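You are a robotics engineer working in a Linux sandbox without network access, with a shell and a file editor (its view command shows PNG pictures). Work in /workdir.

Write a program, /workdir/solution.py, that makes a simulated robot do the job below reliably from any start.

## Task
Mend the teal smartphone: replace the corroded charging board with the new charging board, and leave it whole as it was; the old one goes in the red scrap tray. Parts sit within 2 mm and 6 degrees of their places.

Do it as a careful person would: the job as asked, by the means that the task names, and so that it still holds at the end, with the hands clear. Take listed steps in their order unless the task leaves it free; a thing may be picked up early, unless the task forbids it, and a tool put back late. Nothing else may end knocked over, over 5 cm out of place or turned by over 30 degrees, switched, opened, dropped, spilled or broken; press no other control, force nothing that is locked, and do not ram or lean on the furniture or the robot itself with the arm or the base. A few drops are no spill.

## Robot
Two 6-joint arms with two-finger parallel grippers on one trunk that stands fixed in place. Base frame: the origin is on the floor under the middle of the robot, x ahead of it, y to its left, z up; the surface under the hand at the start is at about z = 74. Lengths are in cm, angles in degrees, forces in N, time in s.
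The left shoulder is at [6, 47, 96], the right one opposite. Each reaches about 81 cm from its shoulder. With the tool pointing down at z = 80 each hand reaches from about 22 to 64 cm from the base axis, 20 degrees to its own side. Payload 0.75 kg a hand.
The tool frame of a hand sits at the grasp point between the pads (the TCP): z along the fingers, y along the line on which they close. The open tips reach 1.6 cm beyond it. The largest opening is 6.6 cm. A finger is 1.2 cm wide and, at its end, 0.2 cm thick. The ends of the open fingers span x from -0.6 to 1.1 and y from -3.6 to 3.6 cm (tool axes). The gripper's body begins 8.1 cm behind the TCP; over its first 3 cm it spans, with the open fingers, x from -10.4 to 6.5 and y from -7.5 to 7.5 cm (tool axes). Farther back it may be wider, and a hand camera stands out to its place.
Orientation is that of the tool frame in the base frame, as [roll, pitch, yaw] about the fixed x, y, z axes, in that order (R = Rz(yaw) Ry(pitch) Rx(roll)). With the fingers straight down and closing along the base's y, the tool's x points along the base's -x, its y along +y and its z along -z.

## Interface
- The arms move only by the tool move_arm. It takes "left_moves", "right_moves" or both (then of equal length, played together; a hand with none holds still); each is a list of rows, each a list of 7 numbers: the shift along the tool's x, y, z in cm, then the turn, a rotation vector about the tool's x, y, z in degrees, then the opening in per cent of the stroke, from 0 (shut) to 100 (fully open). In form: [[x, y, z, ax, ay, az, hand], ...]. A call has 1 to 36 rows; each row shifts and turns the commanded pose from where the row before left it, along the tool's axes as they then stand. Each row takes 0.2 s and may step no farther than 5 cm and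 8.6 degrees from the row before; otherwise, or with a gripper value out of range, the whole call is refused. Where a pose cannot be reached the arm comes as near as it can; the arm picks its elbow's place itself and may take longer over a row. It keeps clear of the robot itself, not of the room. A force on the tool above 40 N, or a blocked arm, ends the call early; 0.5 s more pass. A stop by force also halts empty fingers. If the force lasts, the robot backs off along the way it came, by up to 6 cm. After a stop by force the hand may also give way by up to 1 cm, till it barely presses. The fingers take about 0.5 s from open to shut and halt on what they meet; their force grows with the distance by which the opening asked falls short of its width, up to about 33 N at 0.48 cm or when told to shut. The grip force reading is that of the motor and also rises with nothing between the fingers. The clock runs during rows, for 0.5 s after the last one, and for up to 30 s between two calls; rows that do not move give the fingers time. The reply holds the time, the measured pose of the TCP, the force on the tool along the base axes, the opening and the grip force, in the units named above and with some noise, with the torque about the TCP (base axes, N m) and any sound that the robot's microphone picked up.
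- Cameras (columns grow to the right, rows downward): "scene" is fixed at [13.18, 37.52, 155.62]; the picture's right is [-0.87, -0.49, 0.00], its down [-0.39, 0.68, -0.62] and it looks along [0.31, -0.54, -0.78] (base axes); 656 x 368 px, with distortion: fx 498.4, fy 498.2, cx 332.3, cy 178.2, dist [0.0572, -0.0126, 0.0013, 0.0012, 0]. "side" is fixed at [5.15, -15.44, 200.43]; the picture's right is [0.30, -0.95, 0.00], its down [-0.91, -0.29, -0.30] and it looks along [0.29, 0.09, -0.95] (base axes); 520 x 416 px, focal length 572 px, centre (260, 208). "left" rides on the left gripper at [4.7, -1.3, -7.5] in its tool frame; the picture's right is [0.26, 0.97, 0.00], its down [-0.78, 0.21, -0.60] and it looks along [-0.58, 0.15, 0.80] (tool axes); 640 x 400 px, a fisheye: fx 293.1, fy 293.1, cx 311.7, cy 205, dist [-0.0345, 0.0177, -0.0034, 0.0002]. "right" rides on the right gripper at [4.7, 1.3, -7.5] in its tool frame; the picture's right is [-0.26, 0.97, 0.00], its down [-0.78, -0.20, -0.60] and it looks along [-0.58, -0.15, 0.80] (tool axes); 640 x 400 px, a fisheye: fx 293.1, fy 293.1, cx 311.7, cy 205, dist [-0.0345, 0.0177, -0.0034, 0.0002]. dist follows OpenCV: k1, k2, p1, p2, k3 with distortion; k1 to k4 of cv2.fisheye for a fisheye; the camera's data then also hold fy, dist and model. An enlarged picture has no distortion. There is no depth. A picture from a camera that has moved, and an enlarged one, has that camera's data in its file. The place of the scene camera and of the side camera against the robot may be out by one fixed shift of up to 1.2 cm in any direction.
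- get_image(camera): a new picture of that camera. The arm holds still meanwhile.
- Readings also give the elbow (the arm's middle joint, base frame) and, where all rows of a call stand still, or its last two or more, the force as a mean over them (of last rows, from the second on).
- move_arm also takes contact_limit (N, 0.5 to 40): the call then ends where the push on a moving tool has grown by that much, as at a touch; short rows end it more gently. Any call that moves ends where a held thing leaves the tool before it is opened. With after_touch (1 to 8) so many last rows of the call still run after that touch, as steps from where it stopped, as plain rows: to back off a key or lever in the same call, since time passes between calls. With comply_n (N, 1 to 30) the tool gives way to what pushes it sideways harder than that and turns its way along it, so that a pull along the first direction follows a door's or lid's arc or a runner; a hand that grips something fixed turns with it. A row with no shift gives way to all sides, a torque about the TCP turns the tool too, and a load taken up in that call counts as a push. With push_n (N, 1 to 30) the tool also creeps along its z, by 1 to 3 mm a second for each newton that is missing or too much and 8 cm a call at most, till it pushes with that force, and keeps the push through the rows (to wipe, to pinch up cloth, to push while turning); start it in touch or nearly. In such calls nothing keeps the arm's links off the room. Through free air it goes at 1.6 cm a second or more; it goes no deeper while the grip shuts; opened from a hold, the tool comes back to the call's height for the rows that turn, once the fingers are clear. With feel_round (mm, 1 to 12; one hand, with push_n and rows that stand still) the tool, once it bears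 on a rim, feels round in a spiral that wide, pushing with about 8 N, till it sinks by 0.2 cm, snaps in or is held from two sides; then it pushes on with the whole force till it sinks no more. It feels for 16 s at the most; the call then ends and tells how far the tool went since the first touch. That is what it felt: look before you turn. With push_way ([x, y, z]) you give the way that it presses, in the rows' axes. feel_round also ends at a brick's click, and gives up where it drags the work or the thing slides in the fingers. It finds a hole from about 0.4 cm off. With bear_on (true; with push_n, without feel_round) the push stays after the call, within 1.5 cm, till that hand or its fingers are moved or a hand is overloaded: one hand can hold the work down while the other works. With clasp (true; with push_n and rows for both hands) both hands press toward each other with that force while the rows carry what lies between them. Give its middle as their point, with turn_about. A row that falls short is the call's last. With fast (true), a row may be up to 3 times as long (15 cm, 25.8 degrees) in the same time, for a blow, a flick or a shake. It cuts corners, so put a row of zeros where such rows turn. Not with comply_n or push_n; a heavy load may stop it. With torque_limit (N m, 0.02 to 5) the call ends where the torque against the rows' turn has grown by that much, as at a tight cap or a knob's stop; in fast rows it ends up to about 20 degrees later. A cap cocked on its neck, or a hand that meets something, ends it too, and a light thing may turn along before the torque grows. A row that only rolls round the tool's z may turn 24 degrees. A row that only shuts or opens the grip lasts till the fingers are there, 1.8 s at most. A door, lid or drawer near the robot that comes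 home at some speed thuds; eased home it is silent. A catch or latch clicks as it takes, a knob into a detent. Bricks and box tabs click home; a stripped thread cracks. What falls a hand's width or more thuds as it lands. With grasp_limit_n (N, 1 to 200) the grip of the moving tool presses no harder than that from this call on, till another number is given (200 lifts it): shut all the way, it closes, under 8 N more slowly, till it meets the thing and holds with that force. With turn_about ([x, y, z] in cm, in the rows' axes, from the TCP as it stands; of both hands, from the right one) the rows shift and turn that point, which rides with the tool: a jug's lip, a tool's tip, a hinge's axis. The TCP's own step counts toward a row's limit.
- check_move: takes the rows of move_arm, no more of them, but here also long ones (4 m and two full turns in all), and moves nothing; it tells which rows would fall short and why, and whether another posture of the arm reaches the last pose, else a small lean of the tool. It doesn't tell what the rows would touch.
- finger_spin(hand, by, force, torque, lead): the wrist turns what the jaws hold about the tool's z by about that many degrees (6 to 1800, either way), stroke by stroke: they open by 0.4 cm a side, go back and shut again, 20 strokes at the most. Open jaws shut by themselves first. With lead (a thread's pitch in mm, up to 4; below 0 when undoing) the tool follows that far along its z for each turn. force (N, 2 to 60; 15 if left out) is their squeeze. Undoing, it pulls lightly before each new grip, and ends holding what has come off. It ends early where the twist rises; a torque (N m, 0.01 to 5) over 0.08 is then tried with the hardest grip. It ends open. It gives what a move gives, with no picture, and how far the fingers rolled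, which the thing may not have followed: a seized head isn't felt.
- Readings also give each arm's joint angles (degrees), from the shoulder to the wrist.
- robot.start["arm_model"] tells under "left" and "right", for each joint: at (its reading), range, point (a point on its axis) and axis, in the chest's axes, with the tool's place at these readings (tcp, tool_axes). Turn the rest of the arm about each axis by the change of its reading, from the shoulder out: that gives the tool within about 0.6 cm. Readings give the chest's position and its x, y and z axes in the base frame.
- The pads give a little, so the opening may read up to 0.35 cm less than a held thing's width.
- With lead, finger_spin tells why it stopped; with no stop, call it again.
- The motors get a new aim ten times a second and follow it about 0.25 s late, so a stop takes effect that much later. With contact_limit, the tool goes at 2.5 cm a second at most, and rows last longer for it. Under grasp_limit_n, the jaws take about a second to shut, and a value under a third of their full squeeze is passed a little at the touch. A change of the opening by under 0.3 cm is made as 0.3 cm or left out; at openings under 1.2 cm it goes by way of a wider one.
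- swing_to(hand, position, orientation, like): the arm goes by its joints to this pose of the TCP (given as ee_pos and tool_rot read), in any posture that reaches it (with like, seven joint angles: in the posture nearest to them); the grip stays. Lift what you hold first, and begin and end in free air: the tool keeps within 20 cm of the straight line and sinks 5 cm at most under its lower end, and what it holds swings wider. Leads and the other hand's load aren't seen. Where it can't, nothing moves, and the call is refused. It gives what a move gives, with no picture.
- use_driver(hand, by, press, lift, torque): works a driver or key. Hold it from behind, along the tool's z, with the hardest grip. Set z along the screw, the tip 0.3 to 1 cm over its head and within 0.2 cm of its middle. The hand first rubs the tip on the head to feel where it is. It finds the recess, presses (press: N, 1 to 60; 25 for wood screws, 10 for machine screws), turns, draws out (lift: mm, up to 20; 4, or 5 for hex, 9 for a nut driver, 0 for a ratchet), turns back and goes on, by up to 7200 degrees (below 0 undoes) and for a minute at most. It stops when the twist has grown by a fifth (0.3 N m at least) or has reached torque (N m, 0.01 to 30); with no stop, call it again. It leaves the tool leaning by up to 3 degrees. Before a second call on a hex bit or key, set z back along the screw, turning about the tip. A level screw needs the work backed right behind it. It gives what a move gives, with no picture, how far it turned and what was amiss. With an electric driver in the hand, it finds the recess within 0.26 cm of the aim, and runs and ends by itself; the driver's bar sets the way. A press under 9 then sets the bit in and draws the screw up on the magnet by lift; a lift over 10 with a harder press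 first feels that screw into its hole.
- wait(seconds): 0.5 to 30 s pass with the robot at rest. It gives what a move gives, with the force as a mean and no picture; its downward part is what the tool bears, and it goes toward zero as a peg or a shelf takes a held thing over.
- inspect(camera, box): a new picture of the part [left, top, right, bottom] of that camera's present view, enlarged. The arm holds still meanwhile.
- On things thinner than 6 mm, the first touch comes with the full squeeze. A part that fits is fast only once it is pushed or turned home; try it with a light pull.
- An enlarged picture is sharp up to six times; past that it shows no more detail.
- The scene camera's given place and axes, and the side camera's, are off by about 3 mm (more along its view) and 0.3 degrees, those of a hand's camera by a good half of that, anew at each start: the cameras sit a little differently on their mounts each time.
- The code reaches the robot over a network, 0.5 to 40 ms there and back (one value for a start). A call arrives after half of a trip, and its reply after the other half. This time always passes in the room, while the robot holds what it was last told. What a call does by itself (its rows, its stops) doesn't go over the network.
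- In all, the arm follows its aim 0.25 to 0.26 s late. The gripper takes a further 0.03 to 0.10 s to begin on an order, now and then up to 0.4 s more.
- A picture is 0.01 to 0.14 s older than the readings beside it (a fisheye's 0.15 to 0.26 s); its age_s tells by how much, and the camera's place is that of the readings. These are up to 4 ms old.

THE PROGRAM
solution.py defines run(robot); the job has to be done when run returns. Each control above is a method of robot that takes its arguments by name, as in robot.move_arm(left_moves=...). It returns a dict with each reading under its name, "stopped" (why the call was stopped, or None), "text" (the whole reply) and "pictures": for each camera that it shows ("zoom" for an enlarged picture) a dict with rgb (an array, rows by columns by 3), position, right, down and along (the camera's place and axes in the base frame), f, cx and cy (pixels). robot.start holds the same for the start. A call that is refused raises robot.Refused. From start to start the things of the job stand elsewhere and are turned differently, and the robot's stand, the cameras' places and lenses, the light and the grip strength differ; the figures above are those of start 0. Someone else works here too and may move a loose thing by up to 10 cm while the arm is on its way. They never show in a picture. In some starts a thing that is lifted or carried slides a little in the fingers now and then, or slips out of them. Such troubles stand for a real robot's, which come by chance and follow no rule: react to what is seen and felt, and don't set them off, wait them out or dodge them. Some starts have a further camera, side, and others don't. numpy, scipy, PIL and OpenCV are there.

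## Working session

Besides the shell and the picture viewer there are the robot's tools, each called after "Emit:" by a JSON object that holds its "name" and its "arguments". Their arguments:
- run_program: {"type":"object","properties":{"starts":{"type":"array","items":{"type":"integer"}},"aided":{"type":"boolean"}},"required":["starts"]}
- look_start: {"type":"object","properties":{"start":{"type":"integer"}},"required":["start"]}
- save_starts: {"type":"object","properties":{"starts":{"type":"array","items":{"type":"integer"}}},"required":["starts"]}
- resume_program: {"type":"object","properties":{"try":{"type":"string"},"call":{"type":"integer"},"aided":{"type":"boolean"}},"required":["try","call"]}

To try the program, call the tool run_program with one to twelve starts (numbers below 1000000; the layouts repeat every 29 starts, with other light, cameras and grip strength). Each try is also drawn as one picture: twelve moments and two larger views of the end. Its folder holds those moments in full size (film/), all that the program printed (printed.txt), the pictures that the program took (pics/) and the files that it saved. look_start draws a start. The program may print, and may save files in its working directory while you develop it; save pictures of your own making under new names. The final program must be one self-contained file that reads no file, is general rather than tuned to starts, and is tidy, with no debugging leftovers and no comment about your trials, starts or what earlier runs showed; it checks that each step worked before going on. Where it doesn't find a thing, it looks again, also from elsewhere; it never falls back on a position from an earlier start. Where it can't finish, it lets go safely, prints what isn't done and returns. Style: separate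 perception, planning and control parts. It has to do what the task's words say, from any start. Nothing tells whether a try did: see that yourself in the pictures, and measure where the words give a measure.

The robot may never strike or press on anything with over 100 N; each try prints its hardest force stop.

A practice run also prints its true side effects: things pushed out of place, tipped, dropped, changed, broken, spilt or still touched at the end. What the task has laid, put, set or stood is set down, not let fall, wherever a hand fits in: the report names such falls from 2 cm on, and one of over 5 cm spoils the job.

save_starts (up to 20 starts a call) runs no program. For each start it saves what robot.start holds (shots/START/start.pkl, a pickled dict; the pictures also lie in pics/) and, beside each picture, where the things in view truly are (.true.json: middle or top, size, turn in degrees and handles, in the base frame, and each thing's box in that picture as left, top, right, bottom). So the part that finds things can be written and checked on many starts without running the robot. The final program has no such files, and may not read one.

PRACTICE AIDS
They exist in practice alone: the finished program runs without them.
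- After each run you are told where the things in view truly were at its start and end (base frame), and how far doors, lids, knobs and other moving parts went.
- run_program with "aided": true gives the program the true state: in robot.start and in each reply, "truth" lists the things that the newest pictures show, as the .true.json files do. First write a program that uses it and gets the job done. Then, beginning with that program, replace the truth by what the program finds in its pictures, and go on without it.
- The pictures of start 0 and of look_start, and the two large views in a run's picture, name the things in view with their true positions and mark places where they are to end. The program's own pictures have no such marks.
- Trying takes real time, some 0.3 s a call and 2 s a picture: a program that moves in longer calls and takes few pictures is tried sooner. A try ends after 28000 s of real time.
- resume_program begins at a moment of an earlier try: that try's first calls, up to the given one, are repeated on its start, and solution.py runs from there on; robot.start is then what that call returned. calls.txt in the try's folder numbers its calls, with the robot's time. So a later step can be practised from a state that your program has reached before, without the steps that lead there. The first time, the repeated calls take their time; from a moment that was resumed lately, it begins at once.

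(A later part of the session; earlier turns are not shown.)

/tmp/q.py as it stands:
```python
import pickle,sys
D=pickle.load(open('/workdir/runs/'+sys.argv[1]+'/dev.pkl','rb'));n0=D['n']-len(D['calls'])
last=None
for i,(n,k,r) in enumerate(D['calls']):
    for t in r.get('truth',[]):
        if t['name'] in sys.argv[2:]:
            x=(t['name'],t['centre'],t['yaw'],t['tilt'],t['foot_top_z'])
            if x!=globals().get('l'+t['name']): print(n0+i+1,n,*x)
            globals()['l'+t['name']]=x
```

```bash
cd /workdir; cat tools/dev.py tools/hook_edge.py tools/srch.py tools/drops.py tools/sub.py; ls tools
```

```text
import pickle,json,os,time,traceback
np.set_printoptions(precision=2,suppress=True,linewidth=220)
DEV={'n':0,'pic':0,'fits':[],'calls':[],'truth':{},'origin':None}
def P(*a):
    with open('out.txt','a') as f: print(*a,file=f)
def log(*a):
    out=[]
    for x in a:
        if isinstance(x,Hand):
            T=x.tip;x=f"| {x.side[0]} tip {T[:3,3]} F {x.arm.force.round(0)} gap {x.arm.gap} off {(x.arm.chain.solve(x.arm.aim,x.arm.joints)-x.arm.joints)[1:3].round(1)}"
        elif isinstance(x,np.ndarray) and x.shape==(4,4): x=f"{x[:3,3]} yaw {yaw_of(x):.1f}"
        elif isinstance(x,float): x=round(x,2)
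        out.append(x)
    if out[0]=='   misfit':
        t=open('out.txt').read();open('out.txt','w').write(t[:-1]+' ~ '+str(out[1])+'\n');return
    P(DEV['n'],*out)
class Spy:
    def __init__(s,robot): s.r=robot; s.start=robot.start; s.Refused=robot.Refused
    def __getattr__(s,n):
        def f(**k):
            r=getattr(s.r,n)(**k); DEV['n']+=1; DEV['pic']+=len(r.get('pictures') or {})>0
            DEV['calls'].append((n,k,{a:b for a,b in r.items() if a!='pictures'}))
            for t in r.get('truth',[]): DEV['truth'][t['name']]=(DEV['n'],t)
            x=[l for l in r['text'].split('\n') if l.startswith(('heard','stopped','felt'))]
            if x or r.get('stopped'): P(DEV['n'],'  !!',x,r.get('stopped'))
            return r
        return f
def _names(L):
    g={id(v):k for k,v in globals().items() if isinstance(v,Body)};g.update({id(FINGERS[k]):k for k in(-1,1)})
    return [(g.get(id(b),'?'),p.copy()) for b,p in L]
_fit=fit
def fit(view,movers,others,vague,pivot,spread,reach=0.3,twist=0.0):
    t=time.process_time();r=_fit(view,movers,others,vague,pivot,spread,reach,twist)
    m=_names(movers);d=step_of(inverse(pivot)@r.motion@pivot)
    DEV['fits'].append(dict(call=DEV['n'],pose=view.pose.copy(),movers=m,others=_names(others),vague=_names(vague),pivot=pivot.copy(),spread=spread,reach=reach,twist=twist,motion=r.motion,support=r.support,count=r.count))
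    if reach<0.75 and twist!=6 and r.support<(0.5 if m[0][0] in('HOLDER','FRAME') else 0.62) and DEV['n']>4: P(DEV['n'],f'    fit#{len(DEV["fits"])-1}',m[0][0],f'r{reach:.1f} {r.support:.2f}/{r.count}',d[:3],d[3:].round(1),f'{time.process_time()-t:.1f}s')
    return r
_follow=Arm.follow
def follow(self,path,rest=0,learn=0.5,**o):
    q,off=self.joints.copy(),self.offset.copy();_follow(self,path,rest,learn,**o)
    DEV.setdefault('moves',[]).append(dict(n=DEV['n'],side=self.side,q=q,path=np.array(path),got=self.joints.copy(),off=off,aim=self.chain.solve(self.aim,self.joints),rest=rest,learn=learn,F=self.force,z=self.tool[2,3],hr=np.linalg.norm((apply(self.tool,self.chain.wrist)-self.chain.shoulder)[:2])))
Arm.follow=follow
class Pk(pickle.Pickler):
    def persistent_id(s,o):
        if isinstance(o,Spy): return 'ROBOT'
        if isinstance(o,Body): return _names([(o,np.eye(4))])[0][0]
        if isinstance(o,type) and o.__name__ in('Repair','Bench','Hand','Arm','Chain','View','Thing','Part','Grip','FreeSpace'): return o.__name__
class Upk(pickle.Unpickler):
    def persistent_load(s,k): return s.robot if k=='ROBOT' else globals()[k]
SHORT={'white battery':'battery','square loudspeaker':'spk','charging coil':'coil','amber link cable':'cable','connector guard':'guard','corroded charging board':'old','teal back cover':'cover','new charging board':'new','smartphone frame':'frame','red scrap tray':'tray'}
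SEEN={}
def truth():
    o=[]
    for n,(c,t) in DEV['truth'].items():
        if n in SHORT and c>=DEV['n']-1:
            if DEV['origin'] is None and n=='smartphone frame': DEV['origin']=np.array([*t['centre'][:2],75.4])
            if DEV['origin'] is not None: 
                x=f"{SHORT[n]} {','.join('%g'%v for v in (np.array(t['centre'])-DEV['origin']).round(1)+0)} y{t['yaw']+90:.0f} t{t['tilt']} z{t['foot_top_z'][0]-75.4:.1f}"
                if SEEN.get(n)!=x: o.append(x)
                SEEN[n]=x
    if o: P('   T',' | '.join(o))
def inject(job,cfg,robot):
    """practice only: let go of carried parts at random, to exercise the recovery"""
    rng=np.random.default_rng(int(abs(robot.start['left_ee_pos'][0]*1000+robot.start['right_ee_pos'][1]*77))+cfg.get('seed',0));done=set();_travel=Hand.travel
    def travel(self,tip,floor):
        part=job.bench.held_by(self)
        if part and np.linalg.norm((tip-self.tip)[:2,3])>3 and len(done)<cfg.get('most',4) and part.name not in done and rng.random()<cfg['slip']*cfg.get('weights',{}).get(part.name,1):
            done.add(part.name)
            if self.tip[2,3]<floor-0.4: self.rise(floor-self.tip[2,3])
            path=self.arm.line(self.tool_for(raised(tip,max(0,floor-tip[2,3]))),2.0);k=int(rng.integers(0,max(1,len(path)-1)))
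            if k: self.arm.follow(path[:k],learn=0.0)
            self.arm.opening=min(100.,100*(part.grip.width+0.5)/STROKE);self.arm.follow(path[k:k+3],learn=0.0);self.grip(0,self.squeeze)
            raise Trouble(f'INJECTED slip of the {part.name}')
        return _travel(self,tip,floor)
    if cfg.get('slip'): Hand.travel=travel
    if cfg.get('hook'): exec(open('/workdir/tools/'+cfg['hook']).read(),{**globals(),'job':job})
def run(robot):
    cfg=json.load(open('/workdir/dev.json'));robot=Spy(robot);first=0
    if cfg.get('resume') and robot.start['time_s']>1:
        u=Upk(open('/workdir/runs/'+cfg['resume'],'rb'));u.robot=robot;job,first,DEV['n'],DEV['origin']=u.load()
        fresh=Bench();job.bench.frame.__class__=Part
        for a,b in zip(job.bench.things,fresh.things):
            for k,v in b.__dict__.items():
                if k not in('place','hand','in_hand','seated','lost','lean') or k not in a.__dict__: a.__dict__[k]=v
        if not hasattr(job.bench,'mat'): job.bench.mat=fresh.mat;job.bench.things.append(fresh.mat)
        for a in job.bench.things:
            if getattr(a,'bed',None) in fresh.things: a.bed=job.bench.things[fresh.things.index(a.bed)]
        for k,v in Repair(robot).__dict__.items(): job.__dict__.setdefault(k,v)
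        for h in job.hands:
            if not hasattr(h.arm,"snaps"): h.arm.snaps=0;h.arm.offset=h.arm.offset+[0,0.6,0,0,0,0]
    else: job=Repair(robot)
    t0=time.time();inject(job,cfg,robot)
    try:
        for i,(name,step,args) in enumerate(job.steps()):
            if i<first: continue
            if i>=cfg.get('stop',99): break
            Pk(open(f's{i}.pkl','wb')).dump((job,i,DEV['n'],DEV['origin']))
            P('=====',i,name,'call',DEV['n'],f'real {time.time()-t0:.0f} cpu {time.process_time():.0f}')
            job.attempt(step,*args) if hasattr(job,'attempt') else step(*args)
            truth()
        Pk(open(f's{i}.pkl' if i>=cfg.get('stop',99) else 'end.pkl','wb')).dump((job,i,DEV['n'],DEV['origin']))
        P('END call',DEV['n'],f'real {time.time()-t0:.0f}')
        if hasattr(job,'finish') and 'stop' not in cfg: job.finish()
    except Exception as e:
        P('FAILED',traceback.format_exc()[-900:]);print('FAILED',repr(e));truth()
        if hasattr(job,'finish') and 'stop' not in cfg: job.finish()
    finally:
        pickle.dump(DEV,open('dev.pkl','wb'))
import sys
_G=Hand.travel.__globals__;_G['TRIES']=4
_rng=np.random.default_rng(int(abs(job.robot.start['left_ee_pos'][0]*1000+job.robot.start['right_ee_pos'][1]*77)));_done=set()
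def _drop(self,part):
    hand,B=part.hand,self.bench;_done.add(part.name);size=(part.body.high-part.body.low)[:2].min()
    for _ in range(200):
        o=[B.holder]*4+[t for t in(B.stack[-1],B.tray,B.mat,B.pad) if t is not part and t in B.known() and not t.hand and not t.seated];t=o[_rng.integers(len(o))]
        k=_rng.integers(2);s=_rng.choice([-1,1]);p=t.body.low+_rng.random(3)*(t.body.high-t.body.low)
        p[k]=t.body.middle[k]+s*((t.body.high-t.body.low)[k]/2+_rng.uniform(-0.1,0.45)*size);p=apply(t.pose,p)
        tip=pose([*p[:2],0],yaw=_rng.uniform(-20,20))@pose(-part.middle*[1,1,0])@hand.tip;tip[2,3]=self.cruise(part)
        if hand.stretch(tip)<REACH and np.linalg.norm(p[:2]-part.middle[:2])<16 and p[0]<6: break
    hand.rise(max(0,tip[2,3]-hand.tip[2,3]));path=hand.arm.line(hand.tool_for(tip),2.0)
    if len(path)>1: hand.arm.follow(path[:-1],learn=0.0)
    hand.arm.opening=min(100.,100*(part.grip.width+0.5)/STROKE);hand.arm.follow(path[-1:],learn=0.0,rest=2);hand.grip(0,hand.squeeze)
    raise Trouble(f'INJECTED slip of the {part.name}')
_park,_out,_att,_tipfor=Repair.park,Repair.take_out,Repair.attempt,Repair.tip_for
def park(self,part,others=()):
    if part.name not in _done: _drop(self,part)
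    return _park(self,part,others)
def tip_for(self,part,*a):
    if part.name not in _done: _drop(self,part)
    return _tipfor(self,part,*a)
def take_out(self,part):
    self.find(part)
    if not part.hand and part.name in _done and (tilt_of(part.place)>4 or part.middle[2]>-0.7): self.take(part,self.hands,[])
    return _out(self,part)
def attempt(self,step,*a):
    try: _att(self,step,*a)
    except Trouble as t:
        P('GAVE UP',t);self.recover()
        if a and a[0].hand: self.unload()
Repair.park,Repair.take_out,Repair.attempt,Repair.tip_for=park,take_out,attempt,tip_for
"""srch.py GLOB : replays the first views after each drop through guesses/identify"""
import sys;args=sys.argv[1:];sys.argv=sys.argv[:1]
exec(open('/workdir/tools/pv.py').read())
import re,time
log=lambda *a:None
TN={'battery':'white battery','loudspeaker':'square loudspeaker','charging coil':'charging coil','link cable':'amber link cable','connector guard':'connector guard','corroded board':'corroded charging board','new board':'new charging board','back cover':'teal back cover'}
ims=[]
class H:
    def __init__(s,f): s.f=f
    def fingers(s): return s.f
for d in sorted(sum((glob.glob('/workdir/runs/'+a) for a in args),[])):
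    D,F=pics(d);n0=D['n']-len(D['calls'])
    for m in re.finditer(r'^(\d+) TROUBLE (?:INJECTED slip of the (.*)|.*left the tool.*)$',open(d+'/out.txt').read(),re.M):
        n=int(m[1]);c=min((k for k in F if k>n and D['calls'][k-n0-1][0]=='get_image'),default=None)
        fs=[k for k,f in enumerate(D['fits']) if f['call']==c and f['twist']==6]
        if not fs: continue
        B=Bench();v,f,mv,ot,vg=replay(D,F,fs[0]);part=next(t for t in B.things if t.body is mv[0][0])
        if part.name not in TN or os.environ.get('P','') not in part.name: continue
        for t in B.things:
            t.place=next((p for b,p in ot+vg if b is t.body),None);t.seated=t.place is not None and t is not B.holder and np.abs(t.place[:3,3]).max()<0.15
        B.mat.place=pose([0.2,-13.8,0]);h=H([(b,p) for b,p in vg if b in FINGERS.values()])
        T=[t for i,(_,_,r) in enumerate(D['calls']) if n0+i+1<=c for t in r.get('truth',[]) if t['name']==TN[part.name]][-1]
        tc=np.array(T['centre'])-D['origin'];part.lost=True;t0=time.time();B.stack=[p for p in B.stack];[setattr(p,"lost",True) for p in B.stack if p.place is None];B.review(h,v)
        mid=np.array(v.pose[:2,3])+[6,0];rs=B.identify(h,v,part,B.guesses(v,part,mid,15))
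        ok=[np.linalg.norm((apply(p,part.body.middle)-tc)[:2])<0.7 and abs(wrap(yaw_of(p)-T['yaw']-90,180))<15 for s,p in rs]
        out=f"{d[-4:]} {part.name[-8:]} {tc.round(1)} t{T['tilt']} best true {max([s for (s,p),o in zip(rs,ok) if o],default=0):.2f} false {max([s for (s,p),o in zip(rs,ok) if not o],default=0):.2f} {time.time()-t0:.0f}s"
        c2=min((k for k in F if k>c),default=0);fs=[k for k,f in enumerate(D['fits']) if f['call']==c2 and f['twist']==6]
        if fs and D['calls'][c2-n0-1][0]=='inspect':
            v,f,mv,ot,vg=replay(D,F,fs[0]);sp=apply(mv[0][1],part.body.middle)
            if np.linalg.norm((sp-tc)[:2])<1.5:
                s,p=best_of(B.rate(h,v,part,g) for g in B.guesses(v,part,sp[:2],1.5));out+=f" | close {s:.2f} {(apply(p,part.body.middle)-tc).round(1)} {wrap(yaw_of(p)-T['yaw']-90,180):.0f}"
        print(out,flush=True)
        if os.environ.get('V'):
            for g in B.guesses(v,part,tc[:2],1.5):
                s,p=B.rate(h,v,part,g);r=fit(v,[(part.body,p)],*B.surroundings(h,[part]),p,[.01]*6,0.1)
                print('   ',(apply(g,part.body.middle)-tc).round(1),round(wrap(yaw_of(g)-T['yaw']-90,180)),round(tilt_of(g)),'->',round(s,2),round(r.support,2),(apply(p,part.body.middle)-tc).round(1),round(wrap(yaw_of(p)-T['yaw']-90,180)),round(tilt_of(p)))
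            ims.append(cv2.resize(drawn(v,[(part.body,p)],ot,vg,np.eye(4)),(int(400*v.width/v.height),400)));cv2.imwrite('/workdir/view/a.png',np.concatenate(ims,1))
"""drops.py RUN : true pose of each part after each drop, and what troubles followed"""
import sys,glob,pickle,re,numpy as np
from scipy.spatial.transform import Rotation
FULL={'battery':'white battery','loudspeaker':'square loudspeaker','charging coil':'charging coil','link cable':'amber link cable','connector guard':'connector guard','corroded board':'corroded charging board','back cover':'teal back cover','new board':'new charging board'}
for d in sorted(glob.glob('/workdir/runs/'+sys.argv[1]+'*')):
    D=pickle.load(open(d+'/dev.pkl','rb'));n0=D['n']-len(D['calls']);L=open(d+'/out.txt').read().split('\n');part=None
    for i,l in enumerate(L):
        m=re.match(r'\d+ pick ([a-z ]+) ',l)
        if m: part=m.group(1)
        if 'TROUBLE' in l and('INJECTED' in l or 'left the tool' in l or 'slipped' in l):
            n=int(l.split()[0]);t=next((t for c in D['calls'][n-n0+2:] for t in c[2].get('truth',[]) if t['name']==FULL[part]),None)
            nxt=[];
            for x in L[i+1:]:
                if x.startswith('=====') or 'INJECTED' in x: break
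                if 'TROUBLE' in x or 'FAILED' in x: nxt.append('F' if 'FAILED' in x else 't')
            if t:
                k=[k for k in t if k not in('name','box')]
                if len(sys.argv)>2: print(t);sys.exit()
                R=np.array(t['axes']) if 'axes' in t else None
                print(d.split('/')[-1][4:],n,part,(np.array(t['centre'])-D['origin']).round(1),{k:t[k] for k in t if 'tilt' in k or 'turn' in k},''.join(nxt))
            else: print(d.split('/')[-1][4:],n,part,'not seen',''.join(nxt))
def sub(f,a,b):
    s=open('/workdir/src/'+f).read(); assert s.count(a)==1,(f,s.count(a),a); open('/workdir/src/'+f,'w').write(s.replace(a,b))
def between(f,a,b,new):
    s=open('/workdir/src/'+f).read(); i=s.index(a); j=s.index(b,i+1) if b else len(s); open('/workdir/src/'+f,'w').write(s[:i]+new+s[j:])
dev.py
drops.py
dv.py
ex.py
final.sh
hook_edge.py
hook_jam.py
inside.py
lg.sh
lib0.py
lib1.py
mk.sh
mont.py
names.py
ok.py
ov.py
plans.py
plot.py
pv.py
sm.sh
srch.py
sub.py
util.py
```

```bash
cd /workdir; python3 tools/drops.py 053; cat tools/pv.py
```

```text
start2047 41 back cover [-6.4 -2.2  0.6] {'tilt': 16} 
start2047 117 charging coil [-4.   5.8 -0.2] {'tilt': 21} t
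start2047 200 connector guard [-0.8  5.5 -0.6] {'tilt': 90} ttt
start2047 389 loudspeaker [-11.4  13.5  -1. ] {'tilt': 0} 
start2047 416 battery [-9.1  0.  -0.1] {'tilt': 23} 
start2047 551 link cable [-10.    4.2   0. ] {'tilt': 6} 
start2047 618 corroded board [-1.6 14.6 -1.2] {'tilt': 180} ttt
start2048 29 back cover [1.5 4.9 1.4] {'tilt': 4} 
start2048 93 charging coil [-1.7  5.2 -0.2] {'tilt': 23} 
start2048 158 connector guard [ 0.6  5.8 -0.4] {'tilt': 90} ttt
start2048 371 loudspeaker [-3.1  5.9 -1. ] {'tilt': 0} 
start2048 397 battery [-8.8 -5.1 -0.2] {'tilt': 25} 
start2048 525 link cable [-9.4 -2.4  0.1] {'tilt': 7} tt
start2048 658 corroded board [-9.6 11.3 -1.1] {'tilt': 176} ttt
start2049 36 back cover [-2.4 -4.6  0.3] {'tilt': 27} 
start2049 137 charging coil [-5.1  5.  -0.1] {'tilt': 23} 
start2049 215 connector guard [ -9.6 -13.3  -1.2] {'tilt': 0} ttt
start2049 281 loudspeaker [-7.6  1.   0.6] {'tilt': 23} 
start2049 347 battery [-2.2 -5.5 -0.3] {'tilt': 25} ttt
start2049 546 link cable [-0.8 -4.3  0.3] {'tilt': 17} ttt
start2049 691 corroded board [-4.2 -3.1  1. ] {'tilt': 11} ttt
start2050 41 back cover [-6.6 -3.4  0.3] {'tilt': 27} 
start2050 107 charging coil [-9.   2.  -0.2] {'tilt': 26} 
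start2050 184 connector guard [-6.2 -3.4  0.5] {'tilt': 14} 
start2050 251 loudspeaker [-7.3  3.5  0.7] {'tilt': 90} 
start2050 326 battery [-8.8 -1.   0. ] {'tilt': 25} 
start2050 417 link cable [-0.7 -5.9 -1.2] {'tilt': 180} ttt
start2050 547 corroded board [-1.  -5.2 -0.1] {'tilt': 22} t
start2051 31 back cover [-6.1  3.5  0.5] {'tilt': 16} 
start2051 145 charging coil [ 1.5 -5.2 -0.2] {'tilt': 22} 
start2051 210 connector guard [-17.6   0.4  -1.2] {'tilt': 0} 
start2051 239 loudspeaker [-14.8   5.7  -1.1] {'tilt': 180} 
start2051 308 battery [-5.8 -5.5 -0.3] {'tilt': 25} 
start2051 425 link cable [-6.8 -2.9  0.3] {'tilt': 162} 
start2051 547 corroded board [-10.4  -6.2  -0.8] {'tilt': 156} ttt
start2052 36 back cover [-4.1  3.7  0.3] {'tilt': 27} 
start2052 125 charging coil [-9.5  2.7 -0.1] {'tilt': 14} 
start2052 186 connector guard [ 0.6 -5.1 -0.5] {'tilt': 54} ttt
start2052 368 loudspeaker [-4.8 -6.2 -1. ] {'tilt': 0} 
start2052 393 battery [-12.   -4.4  -0.4] {'tilt': 5} 
start2052 508 link cable [-7.9 -2.5  0.2] {'tilt': 0} 
start2052 614 corroded board [ 1.6 -5.3 -0.1] {'tilt': 24} 
start2053 35 back cover [-4.9 -4.9  0.3] {'tilt': 26} ttt
start2053 166 charging coil [-7.9  0.3  0.4] {'tilt': 19} tt
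start2053 364 connector guard [-9.3  4.7 -1.2] {'tilt': 180} tt
start2053 510 loudspeaker [-10.7   0.3  -0.5] {'tilt': 180} ttt
start2053 734 battery [-12.6  -6.8  -0.4] {'tilt': 16} t
start2053 917 link cable [ 0.4 -2.   0.9] {'tilt': 7} 
start2053 984 corroded board [-1.4 -2.   1.7] {'tilt': 28} ttt
start2054 32 back cover [-4.2  5.   0.3] {'tilt': 26} 
start2054 96 charging coil [-3.1  4.1  0.2] {'tilt': 32} 
start2054 161 connector guard [-3.8 13.3 -0.8] {'tilt': 0} tt
start2054 229 loudspeaker [-13.9  -4.6  -0.2] {'tilt': 0} 
start2054 293 battery [-11.2  -6.9  -0.6] {'tilt': 17} 
start2054 431 link cable [0.  3.4 0.5] {'tilt': 17} 
start2054 515 corroded board [-9.8 -0.4 -1.2] {'tilt': 0} 
"""pv.py RUN call[:fit] ... : pictures of calls, with the overlay of a fit"""
exec(open('/workdir/tools/dv.py').read())
def pics(d):
    D=pickle.load(open(d+'/dev.pkl','rb'));n0=D['n']-len(D['calls'])
    cs=[n0+i+1 for i,c in enumerate(D['calls']) if c[0] in('inspect','get_image')]
    fs=[f for f in sorted(glob.glob(d+'/pics/*.png'),key=lambda f:int(os.path.basename(f).split('_')[0])) if not os.path.basename(f).startswith('000_')]
    return D,dict(zip(cs,fs[len(fs)-len(cs):]))
def body(n): return FINGERS[n] if n in(-1,1) else globals()[n]
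def replay(D,F,k):
    f=D['fits'][k];v=View(load(F[f['call']]));v.pose=f['pose'];L=lambda key:[(body(n),p) for n,p in f[key] if n!='?']
    return v,f,L('movers'),L('others'),L('vague')
def drawn(v,mv,ot,vg,M,gain=1.3):
    c=inverse(v.pose);sc=[(b,c@M@p) for b,p in mv]+[(b,c@p) for b,p in ot+vg]
    return overlay(v,sc,range(len(mv)),vague=list(range(len(mv)+len(ot),len(sc))),gain=gain)
if __name__=='__main__' and len(sys.argv)>2:
    d='/workdir/runs/'+sys.argv[1];D,F=pics(d);ims=[]
    for a in sys.argv[2:]:
        if a[0]=='f':
            v,f,mv,ot,vg=replay(D,F,int(a[1:]));im=drawn(v,mv,ot,vg,f['motion']);a+=' c%d'%f['call']
        else: im=(255*(cv2.imread(F[int(a)])/255.)**(1/1.3)).astype(np.uint8)
        cv2.putText(im,a,(5,22),0,0.8,(0,255,255),2);ims.append(im)
    n=len(ims);w=600 if n<7 else 450;c=min(n,3) if n<7 else 4
    ims=[cv2.resize(i,(w,int(w*i.shape[0]/i.shape[1])),interpolation=cv2.INTER_AREA) for i in ims];h=max(i.shape[0] for i in ims)
    ims=[np.pad(i,((0,h-i.shape[0]),(0,0),(0,0))) for i in ims];ims+=[ims[0]*0]*(-n%c)
    cv2.imwrite('/workdir/view/a.png',np.concatenate([np.concatenate(ims[i:i+c],1) for i in range(0,len(ims),c)],0))
```

```bash
cd /workdir; cat /tmp/real.py | head -40; python3 /tmp/real.py | cut -c1-170
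```

```text
import glob,pickle,re,os,numpy as np
n=0;runs=0
for d in sorted(glob.glob('/workdir/runs/0[2-5][0-9]_start*')):
    if not os.path.exists(d+'/out.txt') or not os.path.exists(d+'/dev.pkl'): continue
    t=open(d+'/out.txt').read()
    if '===== 0' not in t: continue
    runs+=1
    ms=list(re.finditer(r'^(\d+) TROUBLE (.*left the tool.*|.*slipped out.*)$',t,re.M))
    if not ms: continue
    D=pickle.load(open(d+'/dev.pkl','rb'))
    for m in ms:
        c=int(m[1]);step=re.findall(r'===== \d+ (.*?) call',t[:m.start()])[-1]
        key=step.split()[-1] if 'scrap' not in step else 'corroded'
        if 'new board' in step: key='new'
        H=[(i+1,x) for i,(_,_,r) in enumerate(D['calls']) for x in r.get('truth',[]) if key in x['name'] and 'round' not in x['name']]
        b=[x for i,x in H if i<c];a=[x for i,x in H if c<=i<c+12]
        o=D['origin']
        f=lambda x:f"{(np.array(x['centre'])-o).round(1)} y{x['yaw']+90:.0f} t{x['tilt']}"
        print(d[-13:],step[:22].ljust(22),f(b[-1]) if b and o is not None else '','->',f(a[-1]) if a and o is not None else '','END' if '\nEND' in t else 'FAIL')
print(runs)
s/028_start20 take out the link cabl [-21.7  11.1   2.1] y0 t1 -> [-20.5   8.3  -1.2] y0 t0 FAIL
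s/029_start15 fit the link cable     [-0.9 -0.8  0.7] y1 t0 -> [-1.  -0.8  0.7] y0 t0 FAIL
/032_start134 take out the battery   [-0.9  0.   2.2] y0 t2 -> [-0.6  0.1  0.8] y2 t4 FAIL
/038_start154 fit the battery        [-17.2   4.5   2.9] y0 t0 -> [-9.2  2.  -0.1] y3 t22 FAIL
/038_start155 take out the battery   [-1.  -0.1  2.9] y0 t0 -> [-8.4 -1.5  0.4] y0 t14 FAIL
/038_start163 take out the link cabl [-4.9 19.9 -0.1] y0 t2 -> [-4.7 19.9 -1.2] y0 t0 FAIL
/038_start164 take out the charging  [-0.8  0.   1.3] y0 t0 -> [-0.8  0.   0.8] y0 t0 FAIL
/039_start156 take out the connector [-5.1 -0.7  2.6] y0 t0 -> [-19.5   3.5  -1.2] y45 t0 END
/039_start163 put the corroded board [-5.2  0.3  2.7] y0 t1 -> [ 6.4 12.1 -0.8] y5 t0 END
/039_start164 take out the charging  [-0.9 -0.2  1.2] y0 t1 -> [-1.1 -4.4  0. ] y0 t27 END
041_start2002 put the corroded board [-5.   0.1  3.1] y0 t0 -> [ 3.7 11.5 -0.8] y22 t0 END
041_start2005 take out the charging  [-0.9 -0.2  2.9] y0 t0 -> [-18.3 -27.9  -1.1] y-2 t0 END
041_start2007 take out the connector [-4.9 -0.7  2.3] y0 t0 -> [-9.4  0.5 -1.2] y96 t180 FAIL
041_start2009 fit the charging coil  [-12.3   7.6   2.8] y0 t0 -> [-2.4  1.1  1. ] y-2 t10 END
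041_start2011 take out the link cabl [-1.2 -1.   3.2] y1 t1 -> [-20.  -10.3  -1.2] y68 t0 END
042_start2015 take out the connector [-5.  -0.5  2.2] y0 t1 -> [-14.2   8.1  -1.2] y80 t0 END
042_start2020 fit the new board      [-5.1  0.   1.3] y-1 t1 -> [-5.   0.   0.5] y0 t0 END
046_start2028 take out the connector [-5.2 -0.6  2.4] y0 t1 -> [-19.3   4.9  -1.2] y33 t0 FAIL
046_start2029 take out the link cabl [-1.1 -1.1  3.3] y0 t1 -> [-16.3 -11.6  -0.3] y-1 t0 FAIL
052_start2037 take out the battery   [-16.4   2.9   0.1] y1 t1 -> [-16.5   3.8  -1.2] y1 t0 END
052_start2038 take out the battery   [-10.7   0.4   3. ] y0 t0 -> [-11.2  -2.9  -0.3] y0 t17 FAIL
052_start2043 take out the connector [-5.1 -0.5  2.4] y0 t0 -> [-6.   5.  -0.5] y-1 t52 FAIL
133
```

```bash
cd /workdir; awk '$1>=215 && $1<=282' runs/053_start2049/out.txt | cut -c1-190; echo ======; awk '$1>=161 && $1<=229' runs/053_start2054/out.txt | cut -c1-190
```

```text
215 TROUBLE INJECTED slip of the connector guard
222 search connector guard [-12. -12.   7.] yaw 180.0 0.54 [ -9.84 -13.39  -0.61] 0.86 [ -5.04 -13.61  -2.76] yaw -5.2
226 resembles connector guard 0.07
226 TROUBLE the connector guard is not where it was
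233 search connector guard [-12. -12.   7.] yaw 180.0 0.42 [ -9.84 -13.4   -0.61] 0.68 [ -5.09 -13.68  -2.75] yaw -6.4
237 resembles connector guard 0.01
237 TROUBLE the connector guard is not where it was
244 search connector guard [-12. -12.   7.] yaw 180.0 0.34 [ -9.86 -13.38  -0.61] 0.54 [ -5.12 -13.39  -2.77] yaw -4.0
246 search connector guard [-12. -12.   7.] yaw 180.0 0.18 [  4.22 -23.28  -1.2 ] 0.54 [ -5.12 -13.39  -2.77] yaw -4.0
251 search connector guard [-18. -16.   7.] yaw 180.0 0.28 [ -7.1  -24.22  -1.2 ] 0.54 [ -5.12 -13.39  -2.77] yaw -4.0
256 search connector guard [ -6. -12.   7.] yaw 180.0 0.36 [ -9.62 -13.12  -0.7 ] 0.65 [ -4.97 -13.34  -3.  ] yaw -3.5
260 resembles connector guard -0.3
260 TROUBLE the connector guard is not where it was
264     fit#433 HOLDER r0.1 0.47/457 [-0.01  0.03  0.03] [-0.2  0.1  0.2] 0.0s
268 pick loudspeaker 0.7 [-0.05 -0.   -0.67] | r tip [-4.92  1.52  1.52] F [2. 3. 4.] gap 2.13 off [0.3 0.2]
273 pick loudspeaker 0.0 [ 0.03  0.03 -0.01] | r tip [-5.    1.54  0.86] F [4. 6. 1.] gap 2.13 off [-0.3  0.4]
274 relaxed [ 0.05  0.   -0.08]
275 grip 0 0 0.6 [ 0.02  0.05 -0.09] | r tip [-4.99  1.56  0.94] F [2. 1. 1.] gap 1.37 off [-0.6  0.4]
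276 lift 0.45 [-0.1  -0.12  0.23]
277 lift 1.0 [-0.1  -0.14  0.89]
281 TROUBLE INJECTED slip of the loudspeaker
======
161 TROUBLE INJECTED slip of the connector guard
168 search connector guard [-6. 12.  7.] yaw 180.0 0.41 [-3.75 13.28 -1.01] 0.9 [ 0.7  13.   -2.68] yaw -8.1
172 resembles connector guard -0.02
172 TROUBLE the connector guard is not where it was
179 search connector guard [-6. 12.  7.] yaw 180.0 0.3 [-3.76 13.25 -1.01] 0.78 [ 0.42 12.97 -3.23] yaw -8.4
183 resembles connector guard -0.01
183 TROUBLE the connector guard is not where it was
190 search connector guard [-6. 12.  7.] yaw 180.0 0.15 [-0.58 14.13  0.28] 0.42 None
195 search connector guard [-3. 16.  7.] yaw 180.0 0.23 [-3.74 13.24 -1.01] 0.58 [ 1.32 13.48 -2.01] yaw -3.6
209 search connector guard [ 0. 16.  7.] yaw 180.0 0.3 [-3.68 13.26 -1.03] 0.67 [ 1.37 13.47 -1.9 ] yaw -4.0
218 pick loudspeaker 0.7 [ 0.03 -0.01 -0.74] | l tip [-4.98  1.57  1.59] F [-3.  5. -1.] gap 2.08 off [-0.9  0.2]
221 pick loudspeaker 0.0 [-0.08 -0.   -0.04] | l tip [-4.94  1.6   0.89] F [-1.  2.  4.] gap 2.08 off [0.2 0.7]
222 relaxed [-0.11 -0.06 -0.02]
223 grip 0 0 0.6 [-0.03 -0.01 -0.14] | l tip [-4.98  1.59  1.  ] F [-4.  4.  1.] gap 1.38 off [-0.4  0.4]
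224 lift 0.45 [0.01 0.06 0.38]
225 lift 1.0 [0.01 0.07 1.02]
229 TROUBLE INJECTED slip of the loudspeaker
```

```bash
cd /workdir; awk '($1>=546 && $1<=660) || $1=="T"' runs/053_start2049/out.txt | sed -n '/^546/,/GAVE/p' | grep -v "HOLDER\|FRAME" | cut -c1-170 | head -60
```

```text
546 TROUBLE INJECTED slip of the link cable
553 search link cable [-3. -4.  7.] yaw 180.0 0.18 [-1.01 -4.24  0.27] 0.64 [-0.09 -5.15 -0.55] yaw -98.9
   T cable -0.8,-4.3,0.3 y263 t17 z-1.1 | old -5,-0.1,0.5 y-1 t0 z0.3
556 side 180.0 1 [-0.05 -0.02 -0.  ] -99.43 15.24
559 side -90.0 2 [-0.    0.04  0.01] -97.46 15.24
559     fit#1576 CABLE r0.2 0.46/203 [ 0. -0.  0.] [ 1.2  0.  -1.4] 0.0s
559     fit#1577 CABLE r0.2 0.60/217 [-0.  0.  0.] [-0.4  0.7  1. ] 0.0s
562     fit#1581 CABLE r0.4 0.39/294 [ 0.05  0.08 -0.  ] [-0.   0.   1.5] 0.1s
562     fit#1582 CABLE r0.4 0.39/290 [ 0.07  0.08 -0.04] [-0.  -0.1  1.7] 0.1s
562 TROUBLE the link cable is not where it was
569 search link cable [-3. -4.  7.] yaw 180.0 0.3 [-0.86 -4.28  0.26] 0.58 [-0.12 -5.15 -0.49] yaw -98.7
577 search link cable [ 3. -4.  7.] yaw 180.0 0.26 [-0.86 -4.28  0.24] 0.6 [-0.05 -5.17 -0.48] yaw -97.5
585 search link cable [ 0. -4.  7.] yaw 180.0 0.37 [-0.84 -4.28  0.26] 0.6 [-0.05 -5.17 -0.48] yaw -97.5
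593 search link cable [-21.   0.   7.] yaw 180.0 0.15 [-5.97  4.91 -0.04] 0.6 [-0.05 -5.17 -0.48] yaw -97.5
611 side -90.0 1 [-0.04  0.03  0.01] -97.4 16.38
614 side 180.0 2 [-0.08  0.05  0.01] -98.62 16.37
617     fit#1904 CABLE r0.4 0.39/282 [0.04 0.09 0.  ] [-0.  -0.   2.5] 0.1s
617     fit#1905 CABLE r0.4 0.39/278 [ 0.06  0.09 -0.03] [-0.1 -0.3  2.6] 0.1s
617 TROUBLE the link cable is not where it was
624 search link cable [-3. -4.  7.] yaw 180.0 0.2 [-0.83 -4.28  0.26] 0.46 [-0.09 -5.15 -0.49] yaw -98.8
638 search link cable [ 0. -4.  7.] yaw 180.0 0.24 [-0.84 -4.29  0.25] 0.46 [-0.09 -5.15 -0.49] yaw -98.8
646 search link cable [-21.   0.   7.] yaw 180.0 0.18 [-5.78  4.99 -0.07] 0.46 [-0.09 -5.15 -0.49] yaw -98.8
   T old -4.2,-3.1,1 y-2 t11 z0.3
```

```bash
cd /workdir; sed -n '/^35 TROUBLE/,/GAVE/p' runs/053_start2053/out.txt | grep -v "HOLDER\|FRAME" | cut -c1-170 | head -70
```

```text
35 TROUBLE INJECTED slip of the back cover
42 search back cover [-9. -4.  7.] yaw 180.0 0.56 [-5.05 -4.93  0.82] 0.71 [-5.25 -4.64  0.35] yaw -1.7
   T new -5.8,12.5,-0.1 y0 t0 z-0.3 | cover -4.9,-4.9,0.3 y-2 t26 z-1.4 | battery -0.9,0,0.6 y0 t0 z0.4 | spk -5,1.5,0.8 y0 t0 z0.4 | coil -0.8,0,0.8 y0 t0 z0.6 | cable -
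45     fit#121 COVER r0.4 0.55/352 [ 0.12 -0.07 -0.03] [2.5 1.1 0.4] 0.1s
45     fit#122 COVER r0.4 0.58/352 [ 0.15 -0.08 -0.12] [3.  0.5 0.4] 0.2s
45 side 180.0 1 [ 0.11 -0.06 -0.06] -1.0 21.97
45     fit#123 COVER r0.2 0.55/352 [-0.  0. -0.] [ 0.3  0.1 -0. ] 0.0s
48     fit#127 COVER r0.4 0.53/256 [ 0.04 -0.23 -0.02] [0.3 0.1 1.1] 0.1s
52     fit#132 COVER r0.1 0.52/228 [-0.07 -0.11 -0.01] [0.  0.1 0.7] 0.0s
52     fit#133 COVER r0.1 0.62/229 [-0.01 -0.08 -0.21] [ 1.2 -1.1  0.6] 0.0s
52 pick back cover 1.07 [-0.18  0.45 -0.68] | r tip [-6.5  -5.03  1.66] F [1. 0. 6.] gap 6.59 off [0.6 0.4]
55 pick back cover 1.07 [ 0.12  0.52 -0.98] | r tip [-6.79 -5.1   1.98] F [ 4.  4. -9.] gap 6.59 off [-1.7  0.3]
60 pick back cover 0.0 [-0.08  0.24 -0.33] | r tip [-6.63 -5.11  1.24] F [ 1. -1. 21.] gap 6.59 off [1.6 0.4]
65     fit#147 COVER r0.1 0.62/226 [-0.   -0.01 -0.  ] [ 0.1 -0.   0.1] 0.0s
65 pick back cover 0.0 [-0.04  0.25 -0.35] | r tip [-6.67 -5.11  1.26] F [-7. -8. 27.] gap 6.59 off [2.3 0.2]
70     fit#152 COVER r0.1 0.61/226 [-0.  0. -0.] [ 0.1 -0.  -0. ] 0.0s
70 pick back cover 0.0 [-0.04  0.25 -0.35] | r tip [-6.68 -5.12  1.26] F [ -7. -10.  30.] gap 6.55 off [2.6 0.2]
75     fit#157 COVER r0.1 0.62/225 [ 0.    0.01 -0.  ] [ 0.1 -0.   0. ] 0.0s
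75 pick back cover 0.0 [-0.03  0.25 -0.35] | r tip [-6.68 -5.1   1.26] F [ -9. -12.  31.] gap 6.59 off [2.6 0.4]
80 pick back cover 0.0 [-0.06  0.26 -0.37] | r tip [-6.66 -5.09  1.28] F [ -9. -14.  32.] gap 6.59 off [2.6 0.3]
81 relaxed [-0.05  0.27 -0.36]
82 grip 0 0 0.8 [-0.27 -0.06  0.11] | r tip [-6.47 -5.17  0.7 ] F [-6. -5.  3.] gap 0.0 off [0.8 0.2]
83 TROUBLE the fingers did not close well on the back cover
87 TROUBLE the holder is not to be seen
91 TROUBLE the holder is not to be seen
GAVE UP the holder is not to be seen
```

```bash
cd /workdir; V=1 P=cover python3 tools/srch.py '053_start2053'; P=battery V=1 python3 tools/srch.py '053_start2049'
```

```text
2053 ck cover [-4.9 -4.9  0.3] t26 best true 0.77 false 0.13 5s | close 0.89 [ 0.1  0.1 -0. ] -0
    [-1.2  0.9  0.4] 7 18 -> 0.27 0.22 [0.1 0.4 0.3] 2 19
    [-1.2 -0.9  0.3] -22 9 -> 0.06 0.08 [-0.2 -0.6  0.4] -18 8
    [-1.6  1.5  0.7] -82 20 -> -0.01 0.08 [-0.9  1.6  0.9] -78 21
    [-0.4  0.   0.1] 2 20 -> 0.89 0.71 [ 0.1  0.1 -0. ] 0 26
    [-0.4  0.   0.1] 2 20 -> 0.81 0.71 [ 0.1  0.1 -0. ] 0 26
    [-1.  -0.9  0.8] 80 9 -> 0.05 0.13 [-0.3 -1.5  0.7] 85 6
    [ 0.5 -0.1  0.4] -5 18 -> 0.51 0.43 [0.  0.  0.2] 0 25
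    [ 0.  -1.   0.8] 62 9 -> 0.05 0.13 [ 1.2 -1.2  1. ] 66 7
    [0.4 1.  0.9] 80 9 -> -0.04 0.21 [ 2.3 -0.1  0.9] 77 12
    [-0.   0.1  0.2] 2 27 -> 0.89 0.71 [ 0.1  0.1 -0. ] 0 26
    [-0.   0.1  0.2] 2 27 -> 0.8 0.71 [ 0.1  0.1 -0. ] 0 26
    [-0.7  0.1  0.9] 86 9 -> 0.03 0.12 [-0.4 -0.1  0.9] 86 8
    [ 1.5 -0.6  0.9] -70 9 -> 0.02 0.09 [ 2.  -0.8  0.8] -67 7
    [ 0.5 -0.5  0.1] 2 20 -> 0.89 0.71 [ 0.1  0.1 -0. ] 0 26
    [ 1.5 -0.6  0.9] -70 9 -> 0.02 0.07 [ 2.1 -0.8  0.8] -70 9
2049 battery [-2.2 -5.5 -0.3] t25 best true 0.34 false 0.41 5s | close 0.28 [-0.3  0.3  0.7] -10
    [-0.5 -0.8  0.6] -20 6 -> 0.12 0.34 [-0.4 -0.2  0.6] -18 6
    [-1.   0.1  0.8] 80 9 -> 0.03 0.31 [-0.7  0.4  0.8] 89 9
    [-0.5 -1.1  0.4] -80 3 -> 0.04 0.12 [-0.6 -0.9  0.4] -86 4
    [ 0.  -0.1  0.5] -10 6 -> 0.22 0.41 [-0.1  0.4  0.4] -14 7
    [-1.1  0.1  0.8] 80 9 -> 0.03 0.31 [-0.7  0.4  0.8] 89 9
    [-1.2 -0.9  0.6] 80 6 -> 0.04 0.1 [-0.8 -0.7  0.6] 85 6
    [-0.3 -0.2  0.6] -11 18 -> 0.23 0.39 [-0.4 -0.2  0.5] -8 15
    [-1.  -0.2  0.7] 80 9 -> 0.04 0.31 [-0.6  0.4  0.7] 89 9
    [-0.6 -0.2  0.6] -11 21 -> 0.15 0.15 [-0.6 -0.1  0.6] -5 21
    [-0.6 -0.2  0.7] 80 9 -> 0.01 0.18 [0.4 0.5 0.8] 87 8
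    [-0.4 -0.2  0.6] -10 11 -> 0.27 0.47 [-0.3  0.3  0.7] -10 12
    [-0.9 -0.2  0.6] -11 21 -> 0.14 0.09 [-0.7  0.   0.6] -5 19
    [-1.   0.   0.8] 80 9 -> 0.03 0.31 [-0.7  0.4  0.8] 89 9
    [-0.3 -0.3  0.6] -10 11 -> 0.29 0.48 [-0.3  0.2  0.7] -10 12
    [-0.6 -0.1  0.7] -10 14 -> 0.11 0.28 [-0.8 -0.1  0.6] -5 14
```

```bash
cd /workdir; head -12 runs/053_start2053/out.txt | cut -c1-200; grep -h "survey ribbed" runs/05[23]_start*/out.txt | cut -c1-90 | head -30; python3 /tmp/q.py 053_start2053 "mat" | head -5
```

```text
===== 0 look over the bench call 0 real 0 cpu 0
9 calibrate 0.65 [-0.17  0.02 -0.08]
14 calibrate 0.9 [-0. -0. -0.]
16 survey ribbed mat 0.35 [  0.22 -12.6    0.01] yaw -0.4
16 survey scrap tray 0.89 [ 4.42 13.27 -0.01] yaw -28.9
16 survey new board 0.72 [-0.83 12.48 -0.64] yaw -0.0
16 spot new board [-11.75   3.    -1.16] 0.0 2
16 spot back cover [-14.5   -7.5   -0.92] 90.0 1
16 spot battery [-16.5    2.75  -1.14] 0.0 1
16 spot charging coil [-15.5    8.75  -1.12] 90.0 1
16 spot link cable [-14.25 -16.25  -1.15] 0.0 1
16 spot connector guard [-11.  -20.5  -1.2] 90.0 1
11 survey ribbed mat 0.11 [  0.37 -13.92   0.  ] yaw 0.4
16 survey ribbed mat 0.89 [  0.33 -13.92   0.04] yaw 0.0
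16 survey ribbed mat 0.88 [  0.49 -13.87   0.04] yaw 0.0
16 survey ribbed mat 0.86 [  1.07 -13.92   0.05] yaw 0.1
11 survey ribbed mat 0.92 [  0.34 -13.92   0.03] yaw -0.0
11 survey ribbed mat 0.91 [  0.34 -13.92   0.04] yaw 0.1
11 survey ribbed mat 0.8 [  1.24 -14.43   0.08] yaw -0.1
16 survey ribbed mat 0.81 [  0.36 -13.4    0.03] yaw -0.1
11 survey ribbed mat 0.23 [  0.33 -13.41   0.  ] yaw 0.2
16 survey ribbed mat 0.66 [  0.35 -13.92   0.02] yaw -0.1
11 survey ribbed mat 0.12 [  0.34 -13.92   0.01] yaw 0.1
16 survey ribbed mat 0.9 [  0.35 -13.92   0.02] yaw 0.1
16 survey ribbed mat 0.21 [  0.31 -13.81   0.01] yaw -0.2
11 survey ribbed mat 0.85 [  1.04 -13.92   0.02] yaw 0.1
16 survey ribbed mat 0.87 [  0.33 -13.92   0.04] yaw -0.0
16 survey ribbed mat 0.23 [  0.34 -13.4    0.01] yaw -0.0
11 survey ribbed mat 0.87 [  0.49 -13.92   0.07] yaw 0.6
16 survey ribbed mat 0.56 [  1.09 -13.92   0.02] yaw -0.0
16 survey ribbed mat 0.35 [  0.22 -12.6    0.01] yaw -0.4
11 survey ribbed mat 0.86 [  0.44 -13.87   0.06] yaw -0.3
```

```bash
cd /workdir; python3 tools/drops.py 053_start2049 x; cat tools/dv.py | head -30; cat tools/mk.sh
```

```text
{'name': 'teal back cover', 'centre': [46.4, -14.1, 75.7], 'size': [5.8, 12.6, 1.0], 'yaw': -94.0, 'tilt': 27, 'foot_top_z': [74.0, 77.4]}
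import sys,glob,os,json,pickle
sys.path.insert(0,'/workdir/tools')
from util import load,last,mont
for f in sorted(glob.glob('/workdir/src/[a-y]_*.py')): exec(compile(open(f).read(),f,'exec'))
np.set_printoptions(precision=3,suppress=True,linewidth=200)
def overlay(view,scene,targets,vague=(),gain=1.0,scale=1.0):
    im=(255*(view.rgb[...,::-1]/255.)**(1/gain)).astype(np.uint8).copy()
    if scale!=1: im=cv2.resize(im,None,fx=scale,fy=scale,interpolation=cv2.INTER_CUBIC)
    e=Edges(view,scene,targets,np.eye(4),0.05,limit=4000,vague=vague)
    if e.count:
        pl,s=e.nearest(np.zeros(e.count),1.0)
        for p,a,b in zip(e.pixels,pl,s):
            cv2.circle(im,tuple(int(round(x)) for x in ((p+0.5)*scale-0.5)*16),16,(0,255,0) if abs(a)<1.5 and b>0.3 else (0,0,255),-1,cv2.LINE_AA,4)
    return im
def top(view,frame,z,xr,yr,s=60,grid=1.0,gain=1.0):
    xs=np.arange(xr[0],xr[1],1/s);ys=np.arange(yr[1],yr[0],-1/s)
    X,Y=np.meshgrid(xs,ys);P=np.stack([X,Y,np.full_like(X,z)],-1)
    u=view.project(apply(frame,P)).astype(np.float32)
    im=cv2.remap(view.rgb,u[...,0],u[...,1],cv2.INTER_CUBIC)[...,::-1].copy()
    if gain!=1: im=(255*(im/255.)**(1/gain)).astype(np.uint8)
    if grid:
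        o=im.copy()
        gx=np.arange(np.ceil(xr[0]/grid)*grid,xr[1],grid);gy=np.arange(np.ceil(yr[0]/grid)*grid,yr[1],grid)
        for x in gx: k=int(round((x-xr[0])*s)); cv2.line(o,(k,0),(k,im.shape[0]),(0,255,255),1)
        for y in gy: k=int(round((yr[1]-y)*s)); cv2.line(o,(0,k),(im.shape[1],k),(0,255,255),1)
        im=cv2.addWeighted(im,0.75,o,0.25,0)
        for x in gx: cv2.putText(im,f'{x:.3g}' if abs(x)>1e-6 else '0',(int(round((x-xr[0])*s))+1,10),0,0.38,(0,255,255))
        for y in gy: cv2.putText(im,f'{y:.3g}' if abs(y)>1e-6 else '0',(0,int(round((yr[1]-y)*s))-2),0,0.38,(0,255,255))
    return im
def mount0(side):
#!/bin/bash
cat src/[a-y]_*.py tools/dev.py $1 > solution.py
```

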